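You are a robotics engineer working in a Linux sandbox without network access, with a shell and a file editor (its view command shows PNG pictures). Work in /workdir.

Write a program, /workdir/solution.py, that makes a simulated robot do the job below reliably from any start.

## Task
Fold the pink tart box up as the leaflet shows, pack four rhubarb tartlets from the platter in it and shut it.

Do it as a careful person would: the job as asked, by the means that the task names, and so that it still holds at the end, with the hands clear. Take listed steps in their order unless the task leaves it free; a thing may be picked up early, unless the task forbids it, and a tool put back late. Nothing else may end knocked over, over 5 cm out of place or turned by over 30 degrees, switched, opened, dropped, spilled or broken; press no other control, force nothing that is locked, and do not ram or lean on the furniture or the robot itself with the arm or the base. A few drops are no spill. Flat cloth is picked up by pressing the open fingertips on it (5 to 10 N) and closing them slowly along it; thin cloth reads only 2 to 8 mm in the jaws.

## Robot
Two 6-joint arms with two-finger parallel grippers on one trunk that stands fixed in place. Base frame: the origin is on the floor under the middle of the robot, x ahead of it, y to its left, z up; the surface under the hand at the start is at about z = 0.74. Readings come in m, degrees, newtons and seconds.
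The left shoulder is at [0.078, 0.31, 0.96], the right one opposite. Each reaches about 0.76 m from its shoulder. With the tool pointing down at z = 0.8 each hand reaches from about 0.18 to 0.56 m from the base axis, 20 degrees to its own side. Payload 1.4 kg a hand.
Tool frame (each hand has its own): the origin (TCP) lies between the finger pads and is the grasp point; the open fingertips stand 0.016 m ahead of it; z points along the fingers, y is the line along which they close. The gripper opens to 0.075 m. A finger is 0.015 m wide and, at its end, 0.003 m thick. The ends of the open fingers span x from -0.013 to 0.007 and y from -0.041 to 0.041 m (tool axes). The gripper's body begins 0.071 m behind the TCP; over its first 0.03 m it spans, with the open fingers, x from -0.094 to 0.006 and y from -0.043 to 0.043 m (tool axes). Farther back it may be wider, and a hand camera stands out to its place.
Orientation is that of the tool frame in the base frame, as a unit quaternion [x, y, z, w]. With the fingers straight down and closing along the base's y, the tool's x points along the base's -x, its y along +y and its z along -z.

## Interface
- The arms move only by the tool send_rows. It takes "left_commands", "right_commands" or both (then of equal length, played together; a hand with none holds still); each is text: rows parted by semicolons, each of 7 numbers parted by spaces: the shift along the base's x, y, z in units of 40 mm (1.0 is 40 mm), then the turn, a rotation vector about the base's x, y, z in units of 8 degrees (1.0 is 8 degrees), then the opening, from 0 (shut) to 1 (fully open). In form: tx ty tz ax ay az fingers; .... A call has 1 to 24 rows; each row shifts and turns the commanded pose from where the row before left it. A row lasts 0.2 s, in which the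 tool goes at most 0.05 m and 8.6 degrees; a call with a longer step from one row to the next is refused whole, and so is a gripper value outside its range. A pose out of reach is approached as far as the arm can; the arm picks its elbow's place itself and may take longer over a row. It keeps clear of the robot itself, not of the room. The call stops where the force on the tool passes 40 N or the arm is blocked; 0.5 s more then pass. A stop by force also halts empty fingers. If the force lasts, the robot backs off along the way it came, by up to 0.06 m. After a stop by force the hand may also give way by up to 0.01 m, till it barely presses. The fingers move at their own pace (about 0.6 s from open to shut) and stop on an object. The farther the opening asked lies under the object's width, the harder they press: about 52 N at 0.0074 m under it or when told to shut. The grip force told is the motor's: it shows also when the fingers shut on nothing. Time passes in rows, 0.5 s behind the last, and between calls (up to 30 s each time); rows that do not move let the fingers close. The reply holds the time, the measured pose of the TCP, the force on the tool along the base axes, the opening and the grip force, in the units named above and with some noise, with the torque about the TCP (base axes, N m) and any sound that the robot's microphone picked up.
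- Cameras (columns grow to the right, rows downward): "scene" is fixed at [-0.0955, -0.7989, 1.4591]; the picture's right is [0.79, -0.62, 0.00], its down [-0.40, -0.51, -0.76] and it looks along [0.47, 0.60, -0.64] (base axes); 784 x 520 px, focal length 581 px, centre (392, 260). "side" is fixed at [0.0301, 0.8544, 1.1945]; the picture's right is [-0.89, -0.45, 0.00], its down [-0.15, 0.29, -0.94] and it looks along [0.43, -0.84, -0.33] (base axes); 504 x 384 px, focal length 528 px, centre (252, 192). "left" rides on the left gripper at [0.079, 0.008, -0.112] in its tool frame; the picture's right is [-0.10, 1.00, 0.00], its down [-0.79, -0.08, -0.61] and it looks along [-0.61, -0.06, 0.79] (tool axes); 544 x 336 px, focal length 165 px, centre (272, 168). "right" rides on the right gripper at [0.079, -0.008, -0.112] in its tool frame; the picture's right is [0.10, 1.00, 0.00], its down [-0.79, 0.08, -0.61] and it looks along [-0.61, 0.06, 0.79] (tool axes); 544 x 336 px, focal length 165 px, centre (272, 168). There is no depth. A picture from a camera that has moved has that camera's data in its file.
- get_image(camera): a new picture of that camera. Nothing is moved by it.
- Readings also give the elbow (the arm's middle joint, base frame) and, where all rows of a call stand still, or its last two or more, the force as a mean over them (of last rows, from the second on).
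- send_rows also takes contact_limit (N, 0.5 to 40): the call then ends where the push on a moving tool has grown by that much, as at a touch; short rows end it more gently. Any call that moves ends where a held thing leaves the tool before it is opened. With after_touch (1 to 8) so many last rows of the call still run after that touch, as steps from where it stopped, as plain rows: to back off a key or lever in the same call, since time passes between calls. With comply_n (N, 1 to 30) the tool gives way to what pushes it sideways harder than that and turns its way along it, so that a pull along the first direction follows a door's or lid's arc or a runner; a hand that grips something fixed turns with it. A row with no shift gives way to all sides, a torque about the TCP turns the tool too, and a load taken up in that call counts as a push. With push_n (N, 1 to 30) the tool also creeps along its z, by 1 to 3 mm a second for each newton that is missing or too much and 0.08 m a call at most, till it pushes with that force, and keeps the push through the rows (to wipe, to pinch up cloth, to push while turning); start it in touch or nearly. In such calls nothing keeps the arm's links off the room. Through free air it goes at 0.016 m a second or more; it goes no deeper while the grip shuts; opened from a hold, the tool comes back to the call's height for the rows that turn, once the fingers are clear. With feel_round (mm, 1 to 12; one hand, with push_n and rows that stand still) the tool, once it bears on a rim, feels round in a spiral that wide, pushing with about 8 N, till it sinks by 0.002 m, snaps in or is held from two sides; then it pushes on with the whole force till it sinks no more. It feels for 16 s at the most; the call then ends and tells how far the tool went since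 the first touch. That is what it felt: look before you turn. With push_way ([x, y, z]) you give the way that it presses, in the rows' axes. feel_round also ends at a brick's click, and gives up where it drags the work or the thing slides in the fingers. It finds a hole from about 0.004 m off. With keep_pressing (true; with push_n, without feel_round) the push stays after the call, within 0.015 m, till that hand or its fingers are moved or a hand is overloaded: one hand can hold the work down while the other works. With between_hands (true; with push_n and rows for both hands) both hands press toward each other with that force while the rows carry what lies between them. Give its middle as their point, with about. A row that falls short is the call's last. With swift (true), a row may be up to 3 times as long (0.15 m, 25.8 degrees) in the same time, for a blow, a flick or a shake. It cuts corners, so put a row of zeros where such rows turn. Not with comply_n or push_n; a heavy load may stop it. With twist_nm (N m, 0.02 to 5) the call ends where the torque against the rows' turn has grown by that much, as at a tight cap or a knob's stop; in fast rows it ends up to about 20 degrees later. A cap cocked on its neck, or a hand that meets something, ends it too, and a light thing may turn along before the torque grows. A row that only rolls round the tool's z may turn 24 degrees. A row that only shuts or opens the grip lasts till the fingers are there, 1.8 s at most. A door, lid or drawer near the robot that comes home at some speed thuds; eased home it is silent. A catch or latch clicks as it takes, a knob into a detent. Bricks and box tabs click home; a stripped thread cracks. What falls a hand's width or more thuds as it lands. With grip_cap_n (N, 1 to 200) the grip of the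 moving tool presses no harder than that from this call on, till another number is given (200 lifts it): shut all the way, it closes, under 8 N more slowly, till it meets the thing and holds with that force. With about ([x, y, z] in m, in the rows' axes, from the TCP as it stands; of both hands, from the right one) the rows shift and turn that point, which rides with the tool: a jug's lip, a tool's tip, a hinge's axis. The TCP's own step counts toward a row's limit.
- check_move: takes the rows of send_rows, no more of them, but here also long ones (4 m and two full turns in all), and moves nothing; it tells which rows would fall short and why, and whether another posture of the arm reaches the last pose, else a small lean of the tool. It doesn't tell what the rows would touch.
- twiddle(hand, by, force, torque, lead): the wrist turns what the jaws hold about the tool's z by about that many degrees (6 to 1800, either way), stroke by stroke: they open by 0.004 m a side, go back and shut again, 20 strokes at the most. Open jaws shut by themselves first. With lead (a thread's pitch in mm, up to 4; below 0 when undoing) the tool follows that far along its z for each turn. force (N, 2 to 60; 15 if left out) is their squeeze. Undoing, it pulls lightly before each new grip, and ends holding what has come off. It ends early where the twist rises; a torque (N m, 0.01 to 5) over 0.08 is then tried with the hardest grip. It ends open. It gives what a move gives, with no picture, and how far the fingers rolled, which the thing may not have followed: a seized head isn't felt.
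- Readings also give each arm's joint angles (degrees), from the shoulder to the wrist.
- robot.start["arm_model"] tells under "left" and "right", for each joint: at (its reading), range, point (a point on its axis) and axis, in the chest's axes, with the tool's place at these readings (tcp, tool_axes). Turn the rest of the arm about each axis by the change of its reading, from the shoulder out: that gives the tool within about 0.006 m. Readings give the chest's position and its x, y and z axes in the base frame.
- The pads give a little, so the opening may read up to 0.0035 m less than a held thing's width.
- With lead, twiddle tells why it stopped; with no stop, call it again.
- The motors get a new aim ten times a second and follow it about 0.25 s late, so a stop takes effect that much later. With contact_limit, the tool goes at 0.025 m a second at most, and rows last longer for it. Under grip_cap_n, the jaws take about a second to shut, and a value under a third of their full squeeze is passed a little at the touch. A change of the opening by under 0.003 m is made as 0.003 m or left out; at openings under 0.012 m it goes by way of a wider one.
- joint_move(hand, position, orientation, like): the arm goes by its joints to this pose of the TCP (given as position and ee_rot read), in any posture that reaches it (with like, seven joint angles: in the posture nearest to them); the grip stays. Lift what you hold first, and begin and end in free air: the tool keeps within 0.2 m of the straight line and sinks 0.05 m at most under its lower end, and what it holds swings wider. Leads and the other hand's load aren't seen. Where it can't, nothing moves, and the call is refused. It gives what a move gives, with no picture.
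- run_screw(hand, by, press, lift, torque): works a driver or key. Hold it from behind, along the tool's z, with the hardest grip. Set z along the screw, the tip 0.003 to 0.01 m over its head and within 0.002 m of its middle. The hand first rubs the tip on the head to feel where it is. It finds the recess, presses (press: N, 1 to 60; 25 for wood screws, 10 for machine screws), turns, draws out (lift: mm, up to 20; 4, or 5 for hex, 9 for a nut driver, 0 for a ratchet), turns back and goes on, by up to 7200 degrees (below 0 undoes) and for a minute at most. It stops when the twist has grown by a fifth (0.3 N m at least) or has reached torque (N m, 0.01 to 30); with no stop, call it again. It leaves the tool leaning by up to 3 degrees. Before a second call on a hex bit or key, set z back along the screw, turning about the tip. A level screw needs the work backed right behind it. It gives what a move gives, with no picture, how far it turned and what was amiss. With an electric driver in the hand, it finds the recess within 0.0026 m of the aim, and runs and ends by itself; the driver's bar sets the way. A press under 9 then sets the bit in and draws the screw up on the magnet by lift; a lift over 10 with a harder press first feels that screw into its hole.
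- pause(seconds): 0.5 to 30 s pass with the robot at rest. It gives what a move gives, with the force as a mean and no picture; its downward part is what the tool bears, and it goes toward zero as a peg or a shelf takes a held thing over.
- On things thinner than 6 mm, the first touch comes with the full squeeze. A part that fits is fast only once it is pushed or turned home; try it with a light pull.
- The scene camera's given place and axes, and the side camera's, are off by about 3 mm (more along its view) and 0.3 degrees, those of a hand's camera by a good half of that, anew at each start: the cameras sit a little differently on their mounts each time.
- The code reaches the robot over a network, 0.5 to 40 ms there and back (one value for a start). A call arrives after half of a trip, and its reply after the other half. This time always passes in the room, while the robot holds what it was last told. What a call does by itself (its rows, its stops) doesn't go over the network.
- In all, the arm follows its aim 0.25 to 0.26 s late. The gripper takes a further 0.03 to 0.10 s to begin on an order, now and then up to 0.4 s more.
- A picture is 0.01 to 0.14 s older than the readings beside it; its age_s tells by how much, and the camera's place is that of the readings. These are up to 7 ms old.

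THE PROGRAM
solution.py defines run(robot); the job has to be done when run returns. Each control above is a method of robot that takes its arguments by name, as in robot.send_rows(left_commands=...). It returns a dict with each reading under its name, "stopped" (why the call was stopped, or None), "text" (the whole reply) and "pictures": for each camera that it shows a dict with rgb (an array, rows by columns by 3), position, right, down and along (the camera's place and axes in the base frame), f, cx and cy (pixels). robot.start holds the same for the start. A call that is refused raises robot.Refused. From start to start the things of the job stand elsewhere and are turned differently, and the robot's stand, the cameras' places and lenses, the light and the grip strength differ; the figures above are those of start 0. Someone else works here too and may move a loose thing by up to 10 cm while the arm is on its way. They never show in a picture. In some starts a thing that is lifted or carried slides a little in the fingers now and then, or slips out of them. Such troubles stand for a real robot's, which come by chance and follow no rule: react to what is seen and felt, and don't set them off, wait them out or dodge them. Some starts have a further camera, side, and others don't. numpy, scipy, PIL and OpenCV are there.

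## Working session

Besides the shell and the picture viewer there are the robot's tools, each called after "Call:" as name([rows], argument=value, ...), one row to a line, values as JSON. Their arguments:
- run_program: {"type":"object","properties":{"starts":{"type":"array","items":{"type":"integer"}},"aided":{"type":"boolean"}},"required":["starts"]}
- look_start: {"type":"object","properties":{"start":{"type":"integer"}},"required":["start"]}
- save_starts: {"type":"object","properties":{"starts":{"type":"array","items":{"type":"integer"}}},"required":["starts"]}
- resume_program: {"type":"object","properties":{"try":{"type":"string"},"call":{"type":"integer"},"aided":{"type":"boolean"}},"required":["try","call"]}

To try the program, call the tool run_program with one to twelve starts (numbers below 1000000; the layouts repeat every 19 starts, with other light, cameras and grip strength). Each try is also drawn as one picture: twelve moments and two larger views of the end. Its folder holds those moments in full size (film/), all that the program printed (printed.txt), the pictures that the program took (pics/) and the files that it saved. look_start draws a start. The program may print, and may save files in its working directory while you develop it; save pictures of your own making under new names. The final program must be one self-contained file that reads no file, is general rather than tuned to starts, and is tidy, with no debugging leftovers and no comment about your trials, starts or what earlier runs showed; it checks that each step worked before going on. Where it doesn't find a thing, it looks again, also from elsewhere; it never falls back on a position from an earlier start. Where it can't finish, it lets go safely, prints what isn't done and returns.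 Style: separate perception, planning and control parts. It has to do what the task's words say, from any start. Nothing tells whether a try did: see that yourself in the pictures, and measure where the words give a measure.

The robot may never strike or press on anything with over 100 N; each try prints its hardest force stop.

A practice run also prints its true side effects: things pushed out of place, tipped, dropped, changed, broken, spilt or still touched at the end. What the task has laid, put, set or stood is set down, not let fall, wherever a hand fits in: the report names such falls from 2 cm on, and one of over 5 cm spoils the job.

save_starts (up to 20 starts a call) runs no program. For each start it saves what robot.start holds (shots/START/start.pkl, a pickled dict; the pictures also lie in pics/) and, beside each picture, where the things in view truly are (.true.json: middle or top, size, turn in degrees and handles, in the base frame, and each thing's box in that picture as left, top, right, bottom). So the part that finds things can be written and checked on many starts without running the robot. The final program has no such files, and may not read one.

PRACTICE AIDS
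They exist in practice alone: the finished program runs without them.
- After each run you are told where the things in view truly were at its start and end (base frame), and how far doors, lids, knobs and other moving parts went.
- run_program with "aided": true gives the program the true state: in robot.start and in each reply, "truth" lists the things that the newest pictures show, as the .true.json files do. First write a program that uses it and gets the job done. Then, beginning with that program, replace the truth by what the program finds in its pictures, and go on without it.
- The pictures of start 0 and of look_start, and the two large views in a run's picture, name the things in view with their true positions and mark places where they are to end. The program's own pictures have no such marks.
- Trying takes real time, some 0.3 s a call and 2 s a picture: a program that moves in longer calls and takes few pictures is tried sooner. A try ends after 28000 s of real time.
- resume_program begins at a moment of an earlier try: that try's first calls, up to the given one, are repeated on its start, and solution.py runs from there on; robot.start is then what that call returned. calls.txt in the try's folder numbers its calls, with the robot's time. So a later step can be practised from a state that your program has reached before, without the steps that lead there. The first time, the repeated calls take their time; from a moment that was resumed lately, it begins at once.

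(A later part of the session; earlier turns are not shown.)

View /workdir/v/all.png

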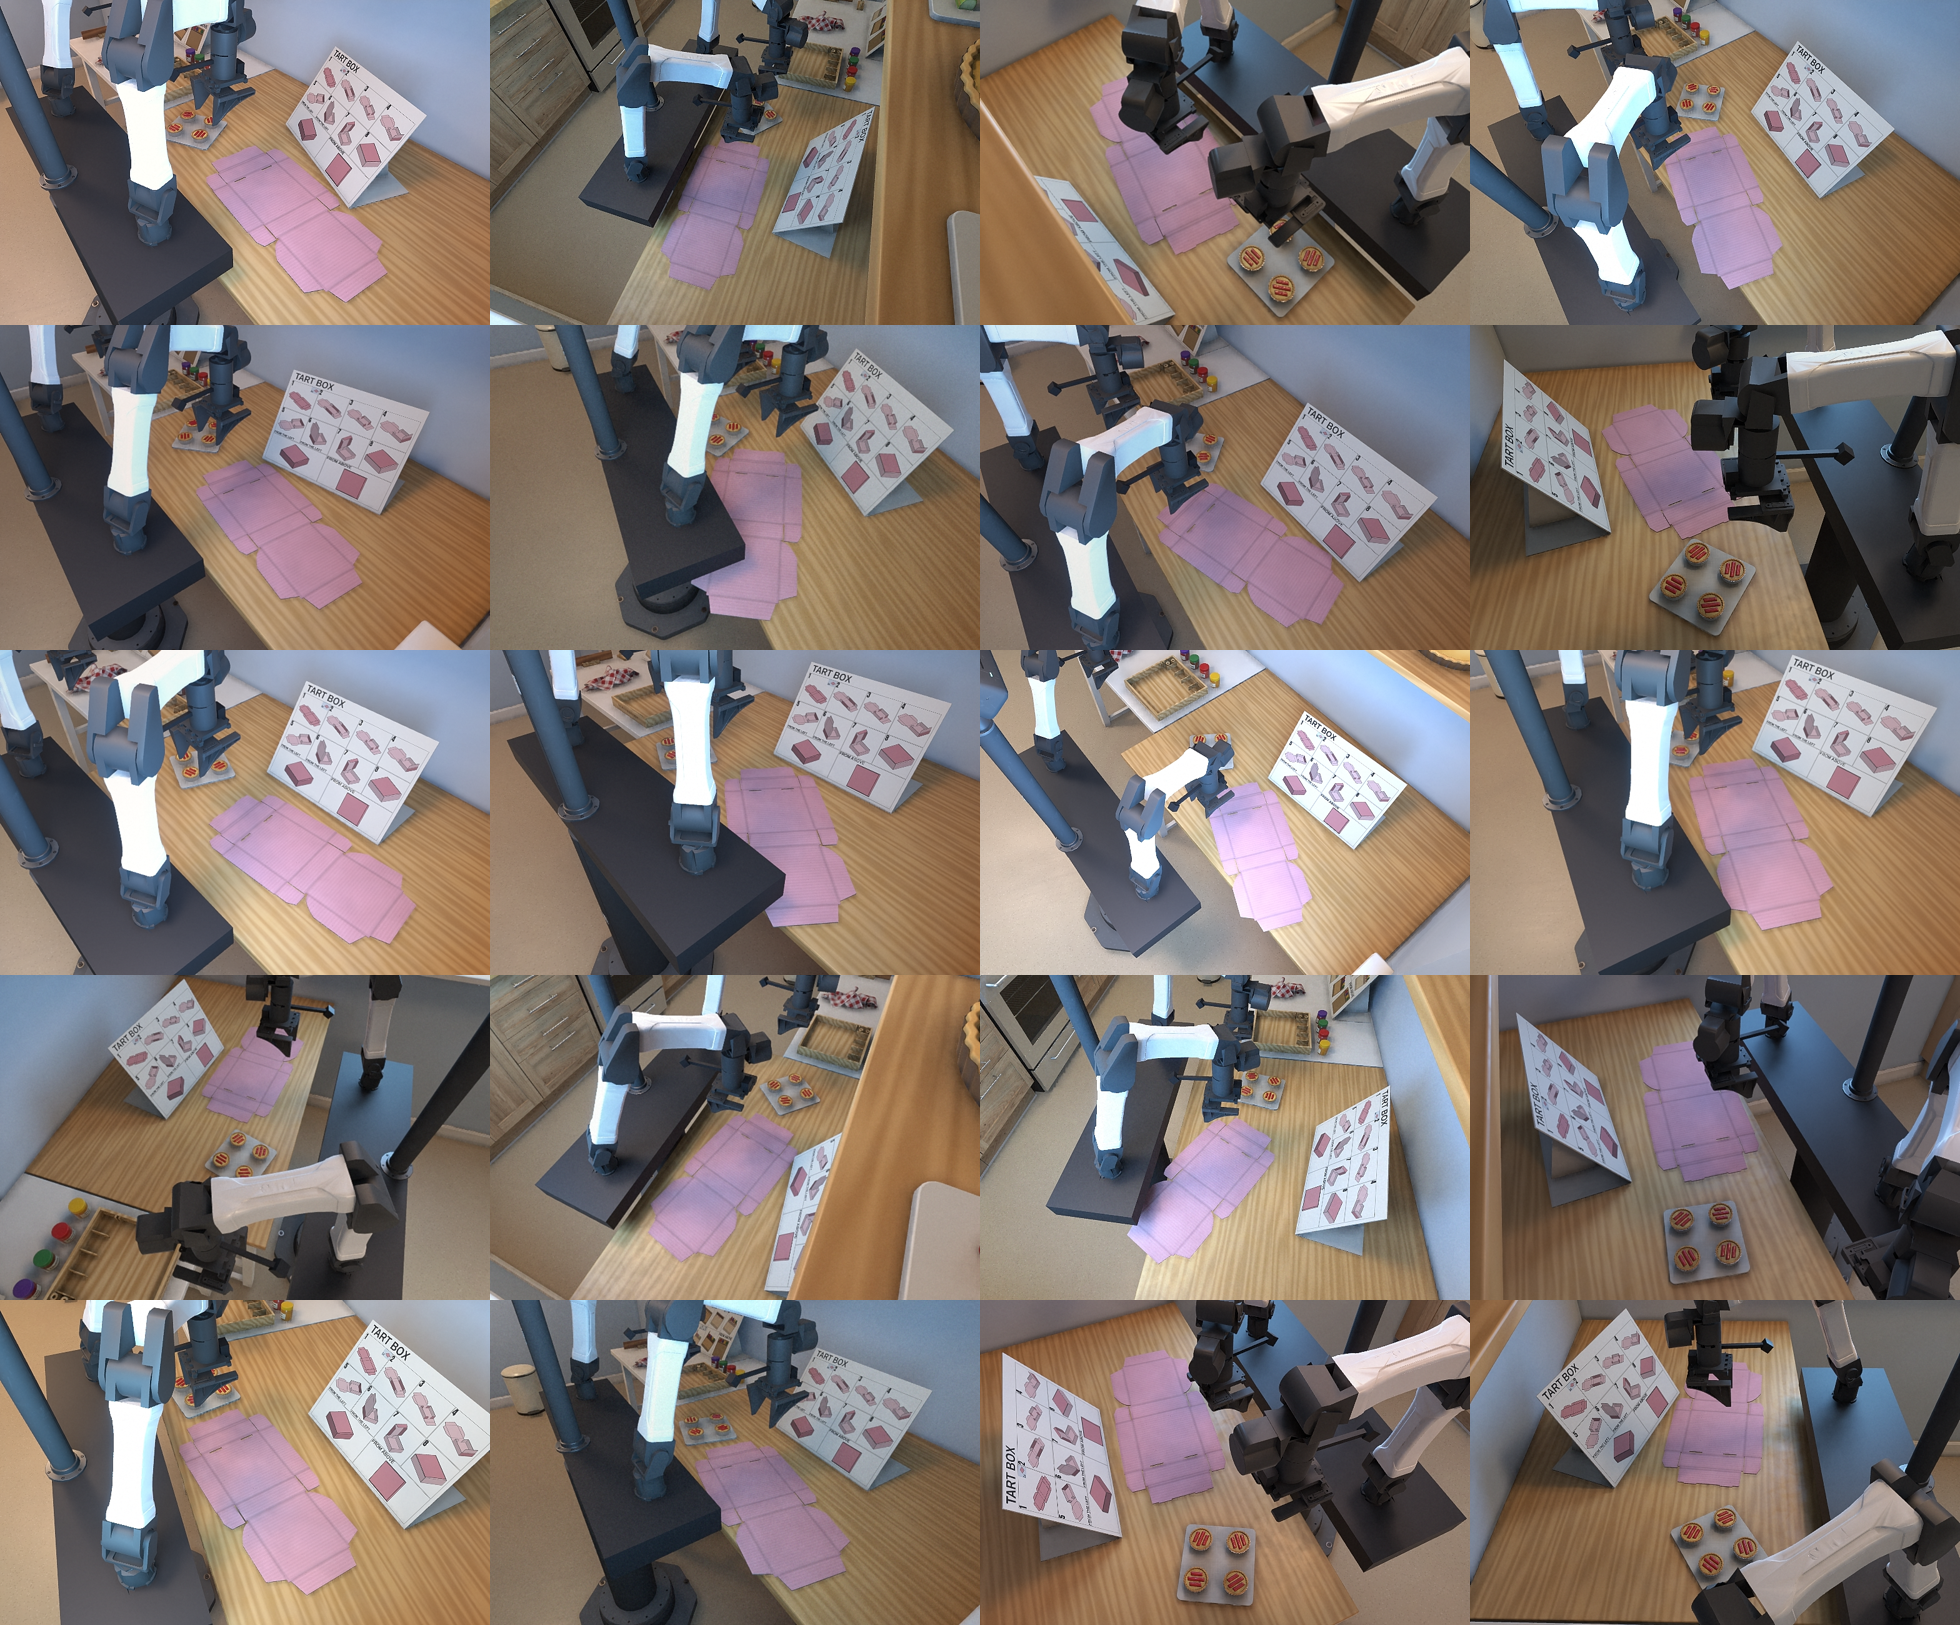

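```bash
cd /workdir; python3 -c "
from PIL import Image
import pickle, numpy as np, cv2, json
im=Image.open('shots/16/pics/000_scene.png').crop((480,20,784,380)).resize((1216,1440),Image.LANCZOS); im.save('v/a.png')
# rectify the blank
outs=[]
for s in [0,4,8,16,18,6]:
    st=pickle.load(open(f'shots/{s}/start.pkl','rb')); p=st['pictures']['scene']
    t=[t for t in json.load(open(f'shots/{s}/pics/000_scene.true.json'))['things'] if t['name']=='pink tart box'][0]
    c=np.array(t['centre']); a=np.radians(t['yaw']-180)
    u,v=np.meshgrid(np.arange(-0.42,0.24,0.0007),np.arange(-0.16,0.16,0.0007))
    P=c+v[...,None]*np.array([np.cos(a),np.sin(a),0])+u[...,None]*np.array([-np.sin(a),np.cos(a),0])
    d=P-p['position']; z=d@p['along']
    outs.append(cv2.remap(p['rgb'],(p['cx']+p['f']*(d@p['right'])/z).astype('f'),(p['cy']+p['f']*(d@p['down'])/z).astype('f'),cv2.INTER_CUBIC))
Image.fromarray(np.vstack([np.hstack(outs[i:i+2]) for i in (0,2,4)])).save('v/b.png')
W=Image.new('RGB',(4*504,3*384))
for s in range(12):
    W.paste(Image.open(f'shots/{s}/pics/000_side.png'),((s%4)*504,(s//4)*384))
W.save('v/c.png')
"
python3 - <<'E'
import json,glob
names={}
for f in glob.glob('/workdir/shots/*/pics/*.true.json'):
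    for t in json.load(open(f))['things']:
        names.setdefault(t['name'],(f,t))
for k,v in names.items(): print(k,v[0])
E
```

```text
pink tart box /workdir/shots/3/pics/000_side.true.json
rhubarb tartlet /workdir/shots/3/pics/000_side.true.json
pink tart box inside /workdir/shots/3/pics/000_side.true.json
pink tart box right side /workdir/shots/3/pics/000_side.true.json
pink tart box right back ear /workdir/shots/3/pics/000_side.true.json
pink tart box right front ear /workdir/shots/3/pics/000_side.true.json
pink tart box back wall /workdir/shots/3/pics/000_side.true.json
pink tart box right lid wing /workdir/shots/3/pics/000_side.true.json
pink tart box inner wall /workdir/shots/3/pics/000_side.true.json
pink tart box wall top /workdir/shots/3/pics/000_side.true.json
pink tart box front wall /workdir/shots/3/pics/000_side.true.json
pink tart box lid /workdir/shots/3/pics/000_side.true.json
platter /workdir/shots/3/pics/000_side.true.json
gift crate /workdir/shots/8/pics/000_side.true.json
pink tart box left front ear /workdir/shots/8/pics/000_side.true.json
pink tart box left side /workdir/shots/8/pics/000_side.true.json
pink tart box left back ear /workdir/shots/5/pics/000_side.true.json
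```

View /workdir/v/a.png

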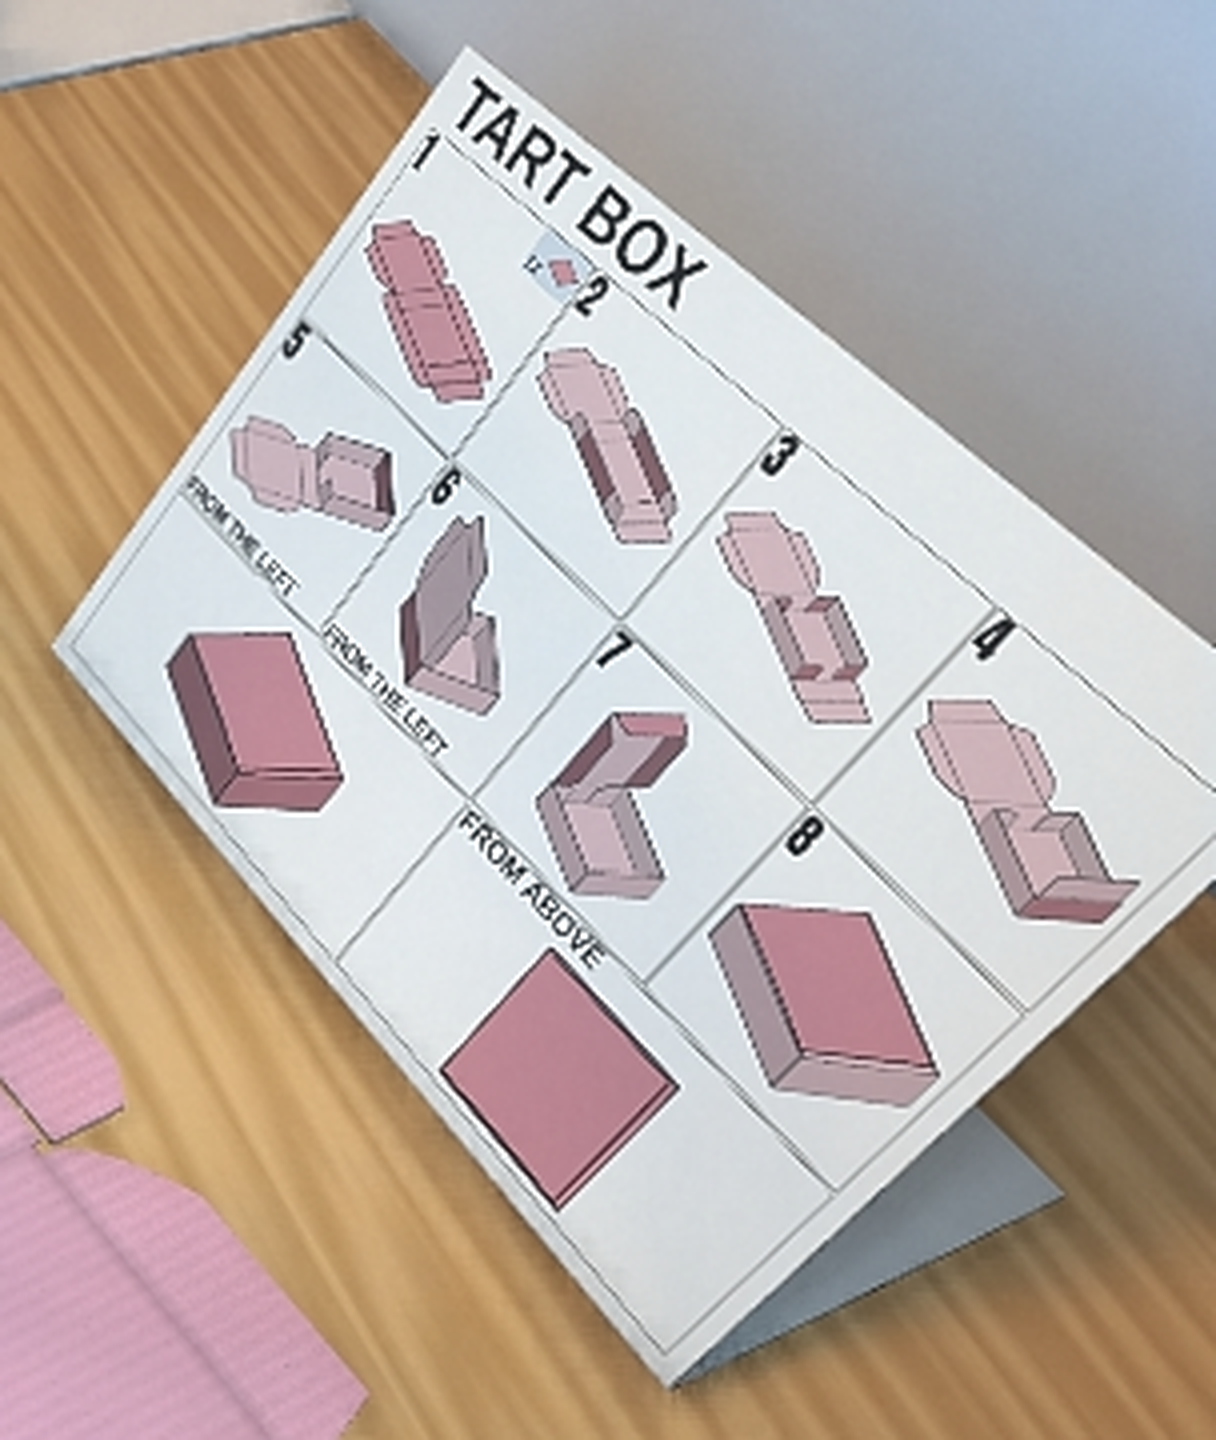

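View /workdir/v/b.png

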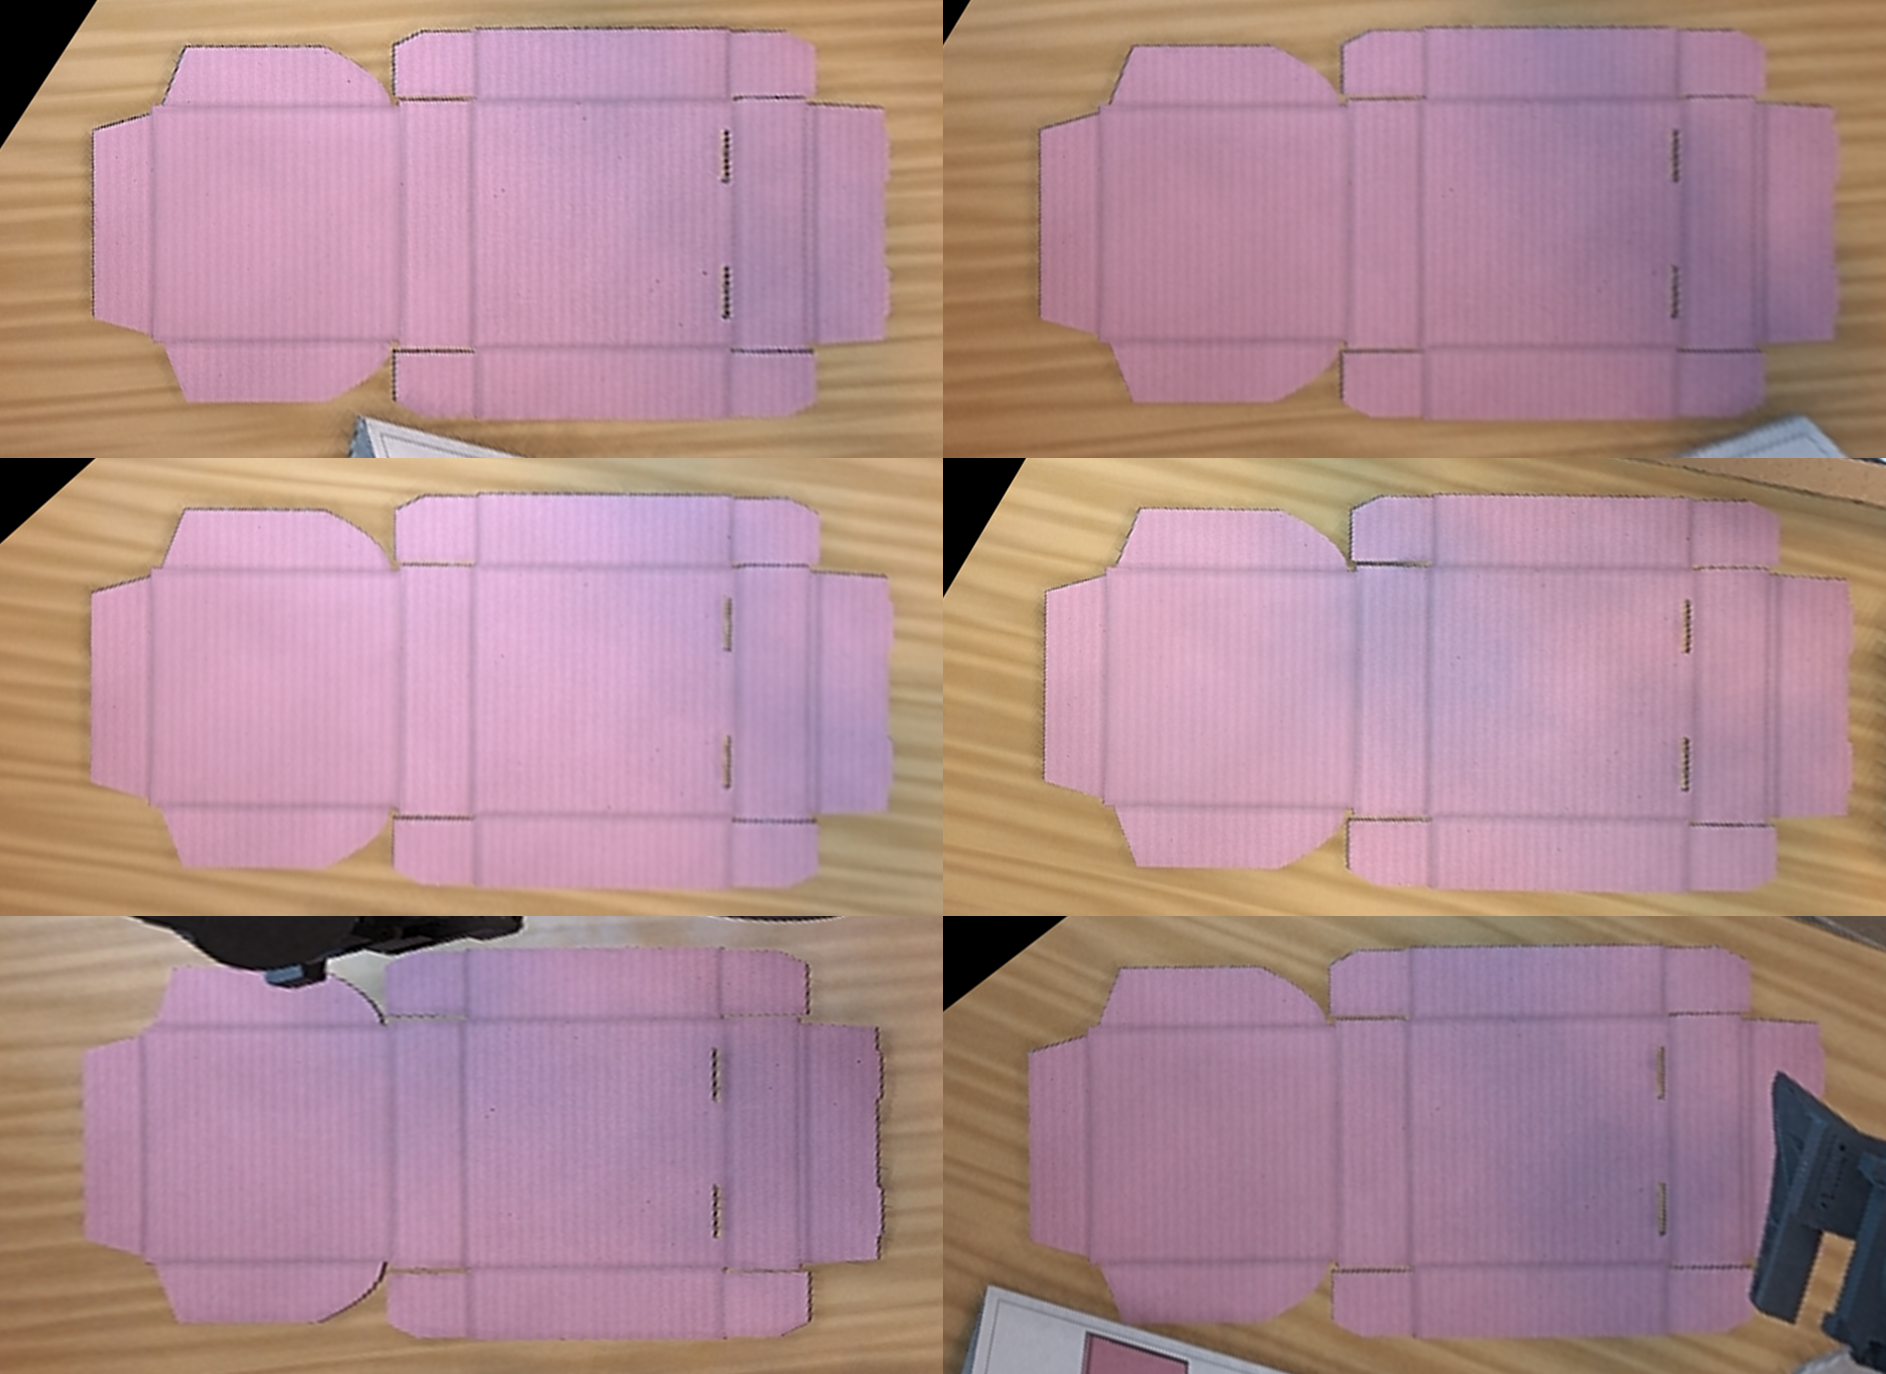

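View /workdir/v/c.png

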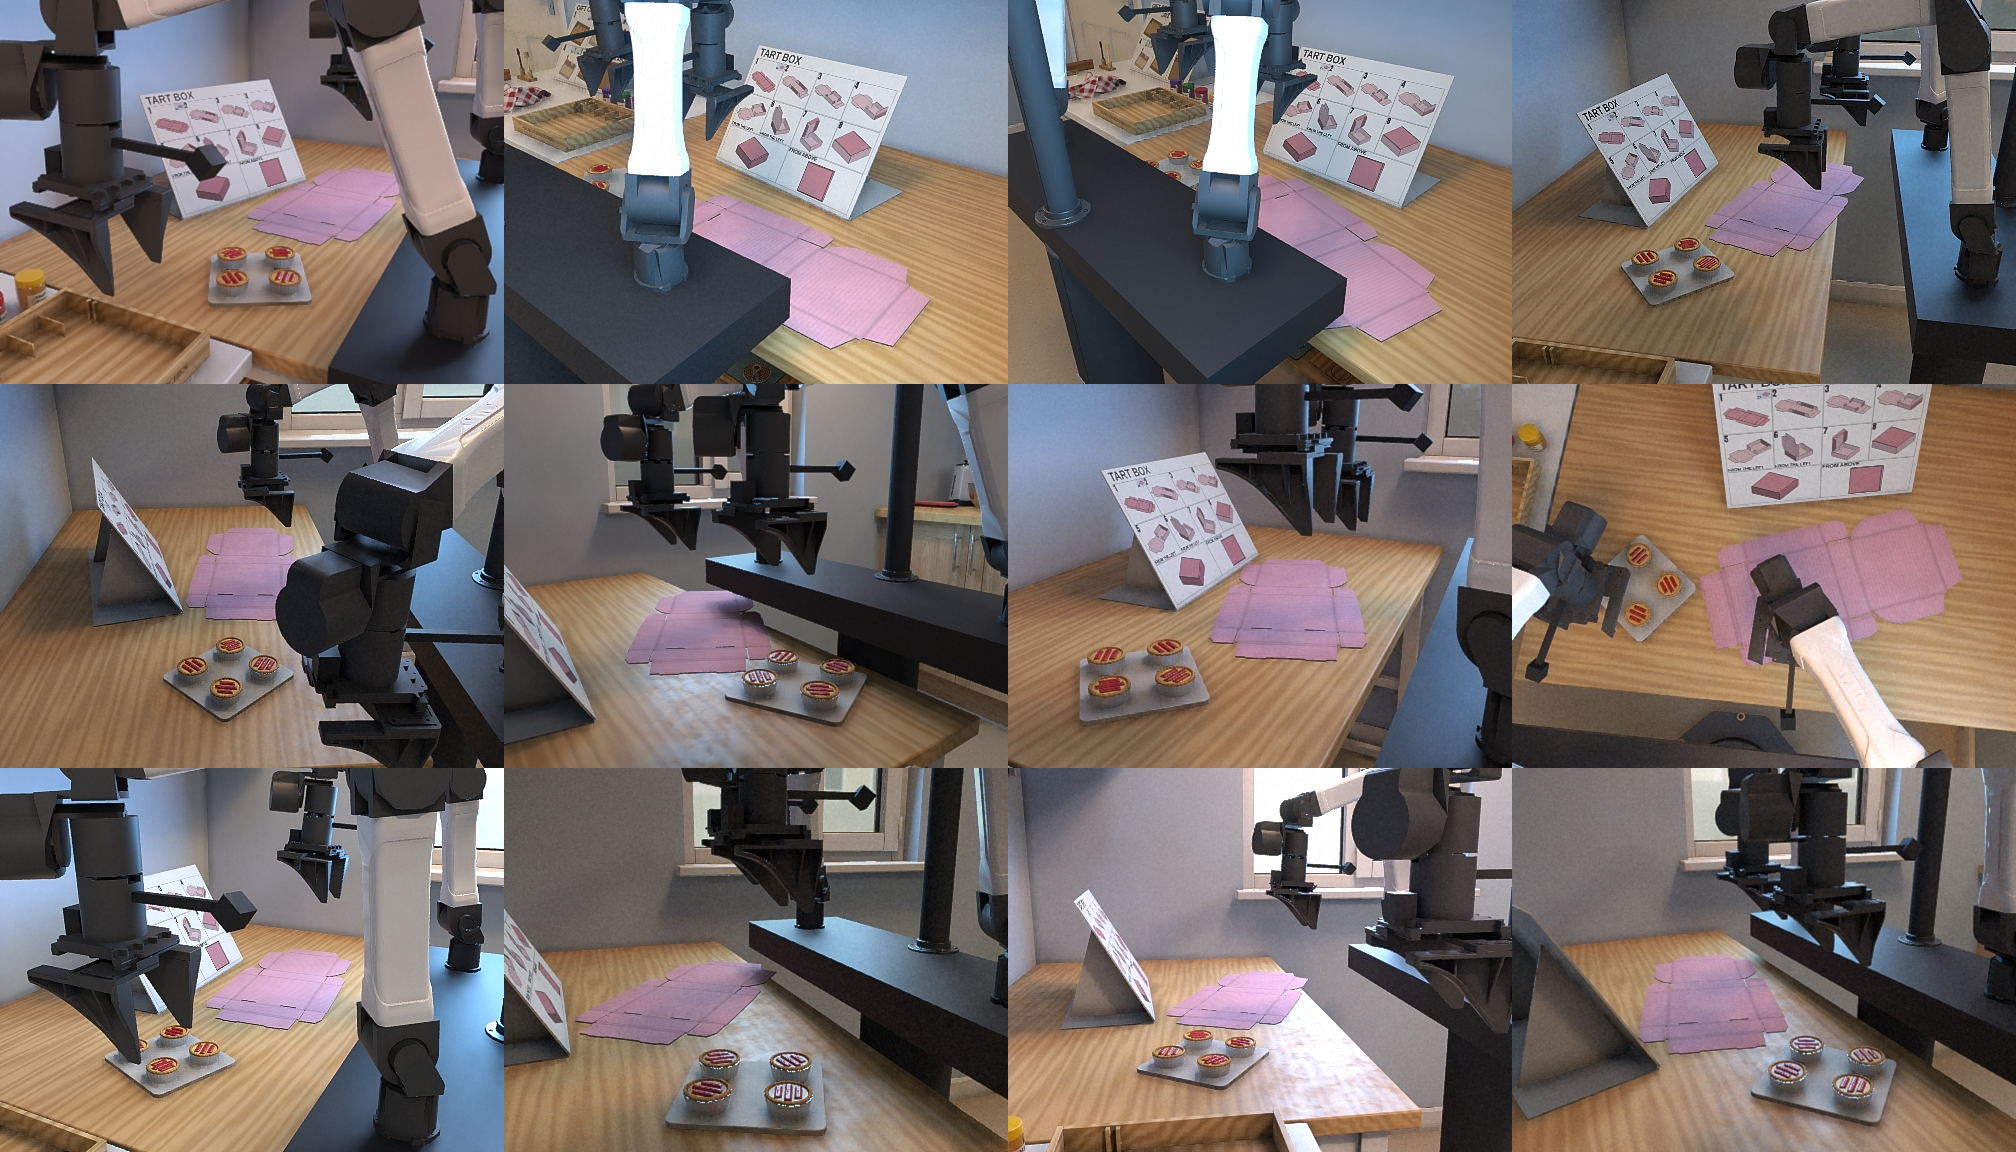

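```bash
cd /workdir; cat > solution.py <<'E'
import numpy as np, time, pickle, os
def run(robot):
    print(os.getcwd())
    def show(tag,r):
        print(tag, r['time_s'], r['right_position'], r['right_ee_rot'], r['right_ft_force'], r['right_joint angles'], r['stopped'], list(r.get('pictures',{}).keys()), round(time.time()-t0,1))
    t0=time.time()
    show('start',robot.start)
    r=robot.send_rows(right_commands='0 0 0 0 0 0 1'); show('zero',r); print(r['text']); print(r.keys())
    for i in range(2):
        r=robot.send_rows(right_commands='0 0 0 0 0 0 1'); show('zero',r)
    r=robot.send_rows(right_commands=';'.join(['0.5 -0.5 -0.75 0 0 0 1']*5)); show('move .1 -.1 -.15',r); print(r['text'])
    for i in range(2):
        r=robot.send_rows(right_commands='0 0 0 0 0 0 1'); show('zero',r)
    for i in range(6):
        r=robot.send_rows(right_commands='0 0 0.05 0 0 0 1'); show('up2mm',r)
    for i in range(6):
        r=robot.send_rows(right_commands='0 0 -0.05 0 0 0 1'); show('dn2mm',r)
    for i in range(6):
        r=robot.send_rows(right_commands='0 0.05 0 0 0 0 1'); show('y2mm',r)
    for i in range(6):
        r=robot.send_rows(right_commands='-0.05 0 0 0 0 0 1'); show('-x2mm',r)
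    r=robot.get_image(camera='right'); print(r['text']); print(r.keys()); print(time.time()-t0)
    print(r.get('truth'))
    r=robot.check_move(right_commands='10 0 0 0 0 0 1'); print(r)
    r=robot.pause(seconds=5); show('pause',r)
    r=robot.send_rows(right_commands='0 0 0 0 0 0 0'); show('shut',r)
    r=robot.get_image(camera='right')
    r=robot.get_image(camera='side')
    r=robot.get_image(camera='scene'); print(time.time()-t0)
E
```

```text
(no output)
```

Call:
run_program(starts=[0], aided=true)

```text
start 0: the program ran to its end; ended at 29 s after 37 calls; force stops 0; side effects: none; picture: runs/002_start0/film.png
truly, at the start (base frame, m): pink tart box middle [0.414, -0.271, 0.741], turned 175.0 degrees; rhubarb tartlet middle [0.417, 0.175, 0.76], turned -40.0 degrees; pink tart box inside top [0.414, -0.273, 0.743], turned 175.0 degrees; rhubarb tartlet middle [0.463, 0.093, 0.76], turned -114.0 degrees; rhubarb tartlet middle [0.386, 0.05, 0.76], turned -151.0 degrees; rhubarb tartlet middle [0.34, 0.132, 0.76], turned -77.0 degrees; gift crate middle [0.495, 0.47, 0.76], turned -90.0 degrees; pink tart box right front ear middle [0.313, -0.144, 0.741], turned to -0.0 degrees (shut 90.0, open 0.0); pink tart box right side middle [0.303, -0.261, 0.741], turned to 0.0 degrees (shut 90.0, open 0.0); pink tart box front wall middle [0.424, -0.155, 0.741], turned to -0.0 degrees (shut 90.0, open 0.0); pink tart box wall top middle [0.427, -0.126, 0.741], turned to -0.0 degrees (shut 90.0, open 0.0); pink tart box inner wall middle [0.429, -0.098, 0.741], turned to 0.0 degrees (shut 90.0, open 0.0); pink tart box right back ear middle [0.293, -0.377, 0.741], turned to 0.0 degrees (shut 90.0, open 0.0); pink tart box back wall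 middle [0.404, -0.387, 0.741], turned to -0.0 degrees (shut 90.0, open 0.0); pink tart box left front ear middle [0.535, -0.164, 0.741], turned to -0.0 degrees (shut 90.0, open 0.0); pink tart box left side middle [0.525, -0.281, 0.741], turned to 0.0 degrees (shut 90.0, open 0.0)
truly, at the end (base frame, m): pink tart box middle [0.414, -0.271, 0.741], turned 175.0 degrees; rhubarb tartlet middle [0.417, 0.175, 0.76], turned -40.0 degrees; pink tart box inside top [0.414, -0.273, 0.743], turned 175.0 degrees; rhubarb tartlet middle [0.463, 0.093, 0.76], turned -114.0 degrees; rhubarb tartlet middle [0.386, 0.05, 0.76], turned -151.0 degrees; rhubarb tartlet middle [0.34, 0.132, 0.76], turned -77.0 degrees; pink tart box right side middle [0.303, -0.261, 0.741], turned to 0.0 degrees (shut 90.0, open 0.0); pink tart box front wall middle [0.424, -0.155, 0.741], turned to -0.0 degrees (shut 90.0, open 0.0); pink tart box back wall middle [0.404, -0.387, 0.741], turned to -0.0 degrees (shut 90.0, open 0.0); pink tart box right front ear middle [0.313, -0.144, 0.741], turned to -0.0 degrees (shut 90.0, open 0.0); pink tart box right back ear middle [0.293, -0.377, 0.741], turned to 0.0 degrees (shut 90.0, open 0.0); pink tart box wall top middle [0.427, -0.126, 0.741], turned to -0.0 degrees (shut 90.0, open 0.0); pink tart box left side middle [0.525, -0.281, 0.741], turned to 0.0 degrees (shut 90.0, open 0.0); pink tart box inner wall middle [0.429, -0.098, 0.741], turned to 0.0 degrees (shut 90.0, open 0.0); pink tart box left front ear middle [0.535, -0.164, 0.741], turned to -0.0 degrees (shut 90.0, open 0.0); pink tart box left back ear middle [0.515, -0.396, 0.741], turned to 0.0 degrees (shut 90.0, open 0.0)
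truly, parts that move: pink tart box right front ear turns from 90 (shut) to 0 (open) degrees: -0 at the start, -0 to -0 on the way, -0 at the end; pink tart box right side turns from 90 (shut) to 0 (open) degrees: 0 at the start, 0 to 0 on the way, 0 at the end; pink tart box front wall turns from 90 (shut) to 0 (open) degrees: -0 at the start, -0 to -0 on the way, -0 at the end; pink tart box wall top turns from 90 (shut) to 0 (open) degrees: -0 at the start, -0 to -0 on the way, -0 at the end; pink tart box inner wall turns from 90 (shut) to 0 (open) degrees: 0 at the start, 0 to 0 on the way, 0 at the end; pink tart box right back ear turns from 90 (shut) to 0 (open) degrees: 0 at the start, 0 to 0 on the way, 0 at the end; pink tart box back wall turns from 90 (shut) to 0 (open) degrees: -0 at the start, -0 to -0 on the way, -0 at the end; pink tart box left front ear turns from 90 (shut) to 0 (open) degrees: -0 at the start, -0 to -0 on the way, -0 at the end
, 'centre': [0.34, 0.132, 0.76], 'size': [0.055, 0.055, 0.024], 'yaw': -77.0, 'tilt': 0, 'foot_top_z': [0.748, 0.771]}, {'name': 'pink tart box right side', 'centre': [0.303, -0.261, 0.741], 'moves': 'turns', 'axis': [0.09, 1.0, 0.0], 'pivot': [0.328, -0.263, 0.741], 'now': 0.0, 'shut_open': [90.0, 0.0]}, {'name': 'pink tart box front wall', 'centre': [0.424, -0.155, 0.741], 'moves': 'turns', 'axis': [1.0, -0.09, 0.0], 'pivot': [0.422, -0.18, 0.741], 'now': -0.0, 'shut_open': [90.0, 0.0]}, {'name': 'pink tart box back wall', 'centre': [0.404, -0.387, 0.741], 'moves': 'turns', 'axis': [-1.0, 0.09, 0.0], 'pivot': [0.406, -0.362, 0.741], 'now': -0.0, 'shut_open': [90.0, 0.0]}, {'name': 'pink tart box right front ear', 'centre': [0.313, -0.144, 0.741], 'handles': [[0.319, -0.122, 0.741]], 'moves': 'turns', 'axis':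 [1.0, -0.09, 0.0], 'pivot': [0.31, -0.173, 0.741], 'now': -0.0, 'shut_open': [90.0, 0.0]}, {'name': 'pink tart box right back ear', 'centre': [0.293, -0.377, 0.741], 'handles': [[0.295, -0.399, 0.741]], 'moves': 'turns', 'axis': [-1.0, 0.09, 0.0], 'pivot': [0.294, -0.349, 0.741], 'now': 0.0, 'shut_open': [90.0, 0.0]}, {'name': 'pink tart box wall top', 'centre': [0.427, -0.126, 0.741], 'moves': 'turns', 'axis': [1.0, -0.09, 0.0], 'pivot': [0.426, -0.13, 0.741], 'now': -0.0, 'shut_open': [90.0, 0.0]}, {'name': 'pink tart box left side', 'centre': [0.525, -0.281, 0.741], 'moves': 'turns', 'axis': [-0.09, -1.0, 0.0], 'pivot': [0.5, -0.278, 0.741], 'now': 0.0, 'shut_open': [90.0, 0.0]}, {'name': 'pink tart box inner wall', 'centre': [0.429, -0.098, 0.741], 'handles': [[0.43, -0.082, 0.741]], 'moves': 'turns', 'axis': [1.0, -0.09, 0.0], 'pivot': [0.427, -0.123, 0.741], 'now': 0.0, 'shut_open': [90.0, 0.0]}, {'name': 'pink tart box left front ear', 'centre': [0.535, -0.164, 0.741], 'handles': [[0.527, -0.14, 0.741]], 'moves': 'turns', 'axis': [1.0, -0.09, 0.0], 'pivot': [0.533, -0.193, 0.741], 'now': -0.0, 'shut_open': [90.0, 0.0]}, {'name': 'pink tart box left back ear', 'centre': [0.515, -0.396, 0.741], 'handles': [[0.503, -0.417, 0.741]], 'moves': 'turns', 'axis': [-1.0, 0.09, 0.0], 'pivot': [0.518, -0.369, 0.741], 'now': 0.0, 'shut_open': [90.0, 0.0]}], 'pictures': {}}
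pause 27.6 [0.3737, -0.2601, 0.8517] [-0.012, 1.0, 0.007, -0.01] [1.9, 0.1, 0.9] [6.2, 25.9, 0.0, 102.7, 52.3, 89.2, 4.7] None [] 32.6
shut 28.7 [0.3736, -0.2601, 0.8517] [-0.013, 1.0, 0.007, -0.01] [0.9, 0.1, -0.1] [6.2, 25.9, 0.0, 102.8, 52.3, 89.1, 4.7] None [] 34.1
36.07909941673279
```

```bash
cd /workdir; ls runs/002_start0 runs/002_start0/*/; cut -c1-330 runs/002_start0/printed.txt | grep -v '^left_\|^chest'; head -5 runs/002_start0/calls.txt | cut -c1-200
```

```text
runs/002_start0:
calls.txt
film
film.png
pics
printed.txt
solution.py

runs/002_start0/film/:
00_0s.png
01_5s.png
02_5s.png
03_11s.png
04_16s.png
05_16s.png
06_22s.png
07_22s.png
08_28s.png
09_29s.png
10_29s.png
11_29s.png

runs/002_start0/pics/:
000_left.json
000_left.png
000_right.json
000_right.png
000_scene.json
000_scene.png
000_side.json
000_side.png
035_right.json
035_right.png
040_right.json
040_right.png
041_side.json
041_side.png
042_scene.json
042_scene.png
/workdir/runs/002_start0
start 0.0 [0.2866, -0.1686, 1.004] [-0.008, 1.0, 0.011, 0.001] [-0.8, 0.3, 1.0] [25.4, 5.9, 0.0, 92.9, 80.6, 89.0, 24.6] None ['scene', 'right', 'left', 'side'] 0.0
zero 0.7 [0.2867, -0.1686, 1.004] [-0.008, 1.0, 0.011, 0.001] [-0.4, 0.0, 0.4] [25.4, 5.9, 0.0, 92.9, 80.6, 89.0, 24.6] None [] 0.9
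time_s: 0.7
right_position: [0.2867, -0.1686, 1.004]
right_ee_rot: [-0.008, 1.0, 0.011, 0.001]
right_ft_force: [-0.4, 0.0, 0.4]
right_mean force: [0.29, 0.15, -0.03]
right_ft_torque: [0.0, -0.01, 0.02]
right_gripper_width: 0.075
right_grasp_force: 0.2
right_joint angles: [25.4, 5.9, 0.0, 92.9, 80.6, 89.0, 24.6]
right_elbow: [0.1031, -0.2802, 1.2229]
right joints allow a turn about the tool's z of: [90.0, -150.0]
dict_keys(['stopped', 'text', 'time_s', 'left_position', 'left_ee_rot', 'left_ft_force', 'left_mean force', 'left_ft_torque', 'left_gripper_width', 'left_grasp_force', 'left_joint angles', 'left_elbow', 'right_position', 'right_ee_rot', 'right_ft_force', 'right_mean force', 'right_ft_torque', 'right_gripper_width', 'right_grasp_
zero 1.4 [0.2867, -0.1686, 1.004] [-0.008, 1.0, 0.011, 0.001] [-0.7, 0.2, -0.3] [25.4, 5.9, 0.0, 92.9, 80.6, 89.0, 24.6] None [] 1.7
zero 2.1 [0.2867, -0.1686, 1.004] [-0.008, 1.0, 0.011, 0.001] [0.9, -0.6, 0.3] [25.4, 5.9, 0.0, 92.9, 80.6, 89.0, 24.6] None [] 2.5
move .1 -.1 -.15 3.7 [0.3768, -0.2685, 0.8593] [0.006, 1.0, 0.006, -0.011] [-1.0, -0.8, 0.3] [4.5, 25.9, 0.0, 100.9, 54.4, 89.2, 5.2] None [] 4.3
time_s: 3.7
right_position: [0.3768, -0.2685, 0.8593]
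right_ee_rot: [0.006, 1.0, 0.006, -0.011]
right_ft_force: [-1.0, -0.8, 0.3]
right_ft_torque: [0.01, 0.06, -0.04]
right_gripper_width: 0.075
right_grasp_force: 0.0
right_joint angles: [4.5, 25.9, 0.0, 100.9, 54.4, 89.2, 5.2]
right_elbow: [0.1949, -0.289, 1.1971]
right joints allow a turn about the tool's z of: [120.0, -120.0]
zero 4.4 [0.3797, -0.2693, 0.8588] [-0.001, 1.0, 0.006, -0.005] [-2.6, 0.7, 0.9] [4.5, 25.9, 0.0, 100.9, 53.7, 89.2, 4.4] None [] 5.1
zero 5.1 [0.3798, -0.2694, 0.8589] [-0.001, 1.0, 0.006, -0.005] [-1.7, -0.1, 0.1] [4.5, 25.9, 0.0, 100.9, 53.7, 89.2, 4.4] None [] 5.9
up2mm 5.8 [0.3798, -0.2694, 0.8589] [-0.001, 1.0, 0.006, -0.005] [-1.0, -0.2, 0.2] [4.5, 25.9, 0.0, 100.9, 53.7, 89.2, 4.4] None [] 7.0
up2mm 6.5 [0.3799, -0.2692, 0.8592] [-0.001, 1.0, 0.006, -0.005] [-3.1, 0.7, 0.0] [4.5, 25.9, 0.0, 100.8, 53.8, 89.2, 4.4] None [] 7.9
up2mm 7.2 [0.3801, -0.2693, 0.8592] [-0.001, 1.0, 0.006, -0.005] [-1.7, -0.4, 0.1] [4.5, 25.9, 0.0, 100.8, 53.8, 89.2, 4.4] None [] 8.7
up2mm 7.9 [0.3823, -0.269, 0.8608] [-0.001, 1.0, 0.007, -0.002] [-2.0, 0.6, -0.7] [4.5, 25.9, 0.0, 100.4, 53.9, 89.2, 4.4] None [] 9.5
up2mm 8.6 [0.3823, -0.269, 0.861] [-0.001, 1.0, 0.007, -0.003] [-2.5, -0.8, -0.1] [4.5, 25.9, 0.0, 100.3, 54.0, 89.2, 4.4] None [] 10.3
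up2mm 9.3 [0.3841, -0.2686, 0.8624] [-0.001, 1.0, 0.007, 0.0] [-2.4, -0.1, -0.8] [4.5, 25.9, 0.0, 100.0, 54.1, 89.2, 4.4] None [] 11.2
dn2mm 10.0 [0.3845, -0.2686, 0.8624] [-0.001, 1.0, 0.007, 0.001] [-1.4, -0.1, 0.0] [4.5, 25.9, 0.0, 99.9, 54.0, 89.2, 4.4] None [] 12.0
dn2mm 10.7 [0.3848, -0.2688, 0.8621] [-0.001, 1.0, 0.007, 0.001] [-0.7, 1.0, 0.0] [4.5, 25.9, 0.0, 99.9, 53.9, 89.2, 4.4] None [] 12.8
dn2mm 11.4 [0.3852, -0.2691, 0.862] [-0.001, 1.0, 0.007, 0.002] [-1.0, -0.1, -0.6] [4.4, 25.9, 0.0, 99.9, 53.9, 89.2, 4.3] None [] 13.8
dn2mm 12.2 [0.3852, -0.2688, 0.8619] [-0.001, 1.0, 0.007, 0.003] [-0.9, 1.0, -0.4] [4.5, 25.9, 0.0, 99.9, 53.8, 89.2, 4.3] None [] 14.6
dn2mm 12.8 [0.3853, -0.2687, 0.8618] [-0.001, 1.0, 0.007, 0.003] [-1.2, 0.5, 0.7] [4.5, 26.0, 0.0, 99.9, 53.7, 89.2, 4.3] None [] 15.4
dn2mm 13.6 [0.3861, -0.2689, 0.8615] [-0.001, 1.0, 0.007, 0.004] [-0.5, -0.2, 1.5] [4.5, 26.0, 0.0, 100.0, 53.5, 89.2, 4.3] None [] 16.2
y2mm 14.3 [0.3867, -0.268, 0.8612] [-0.003, 1.0, 0.008, 0.006] [-0.9, 1.3, 1.0] [4.6, 26.0, 0.0, 100.0, 53.3, 89.2, 4.4] None [] 17.1
y2mm 15.0 [0.3868, -0.2672, 0.8612] [-0.004, 1.0, 0.008, 0.005] [-0.5, -1.4, 0.5] [4.8, 26.0, 0.0, 99.9, 53.4, 89.2, 4.4] None [] 17.9
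y2mm 15.7 [0.3867, -0.2663, 0.8615] [-0.004, 1.0, 0.008, 0.005] [-0.9, 0.0, 0.7] [4.9, 26.0, 0.0, 99.9, 53.4, 89.2, 4.4] None [] 18.7
y2mm 16.4 [0.3867, -0.2641, 0.8611] [-0.006, 1.0, 0.008, 0.005] [-0.8, -0.7, 1.0] [5.2, 26.0, 0.0, 99.9, 53.4, 89.2, 4.5] None [] 19.5
y2mm 17.1 [0.3865, -0.2633, 0.8613] [-0.008, 1.0, 0.008, 0.005] [-1.1, -0.5, -0.1] [5.4, 26.1, 0.0, 99.9, 53.4, 89.2, 4.5] None [] 20.4
y2mm 17.8 [0.3861, -0.26, 0.8611] [-0.012, 1.0, 0.008, 0.005] [-1.0, 0.6, 0.6] [5.9, 26.1, 0.0, 99.9, 53.4, 89.2, 4.5] None [] 21.2
-x2mm 18.5 [0.3861, -0.2599, 0.8611] [-0.012, 1.0, 0.008, 0.005] [-0.6, -0.7, 1.6] [6.0, 26.1, 0.0, 99.9, 53.4, 89.2, 4.5] None [] 22.0
-x2mm 19.2 [0.3841, -0.2601, 0.8597] [-0.012, 1.0, 0.008, 0.003] [1.2, -1.2, 0.2] [6.0, 26.0, 0.0, 100.4, 53.2, 89.2, 4.6] None [] 22.8
-x2mm 19.9 [0.3821, -0.2602, 0.8581] [-0.012, 1.0, 0.007, 0.0] [1.3, -0.1, -0.1] [6.0, 26.0, 0.0, 100.8, 53.1, 89.2, 4.6] None [] 23.6
-x2mm 20.6 [0.3787, -0.2605, 0.8556] [-0.012, 1.0, 0.007, -0.004] [1.7, -0.3, 0.6] [6.0, 26.0, 0.0, 101.5, 52.8, 89.2, 4.6] None [] 24.4
-x2mm 21.3 [0.3771, -0.2605, 0.8546] [-0.012, 1.0, 0.007, -0.006] [2.3, 0.1, -0.3] [6.0, 26.0, 0.0, 101.9, 52.7, 89.2, 4.6] None [] 25.3
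-x2mm 22.1 [0.3738, -0.2604, 0.8519] [-0.012, 1.0, 0.006, -0.01] [2.2, -0.9, 0.1] [6.1, 26.0, 0.0, 102.6, 52.4, 89.2, 4.7] None [] 26.2
taken
dict_keys(['stopped', 'text', 'taken', 'truth', 'pictures'])
26.740394592285156
[{'name': 'pink tart box', 'centre': [0.414, -0.271, 0.741], 'size': [0.173, 0.183, 0.003], 'yaw': 175.0, 'tilt': 0, 'foot_top_z': [0.74, 0.743]}, {'name': 'rhubarb tartlet', 'centre': [0.417, 0.175, 0.76], 'size': [0.055, 0.055, 0.024], 'yaw': -40.0, 'tilt': 0, 'foot_top_z': [0.748, 0.771]}, {'name': 'pink tart box inside', 'to
{'stopped': None, 'text': 'right hand would fall short: row 1 (row 1: joint 4 at its end (1 is at the shoulder); short by 0.241 m and 0.0 degrees; no clear posture reaches the last pose from here)', 'right hand would fall short': 'row 1 (row 1: joint 4 at its end (1 is at the shoulder); short by 0.241 m and 0.0 degrees; no clear
pause 27.6 [0.3737, -0.2601, 0.8517] [-0.012, 1.0, 0.007, -0.01] [1.9, 0.1, 0.9] [6.2, 25.9, 0.0, 102.7, 52.3, 89.2, 4.7] None [] 32.6
shut 28.7 [0.3736, -0.2601, 0.8517] [-0.013, 1.0, 0.007, -0.01] [0.9, 0.1, -0.1] [6.2, 25.9, 0.0, 102.8, 52.3, 89.1, 4.7] None [] 34.1
36.07909941673279
1 0.7 s send_rows
2 1.4 s send_rows
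3 2.1 s send_rows
4 3.7 s send_rows
5 4.4 s send_rows
```

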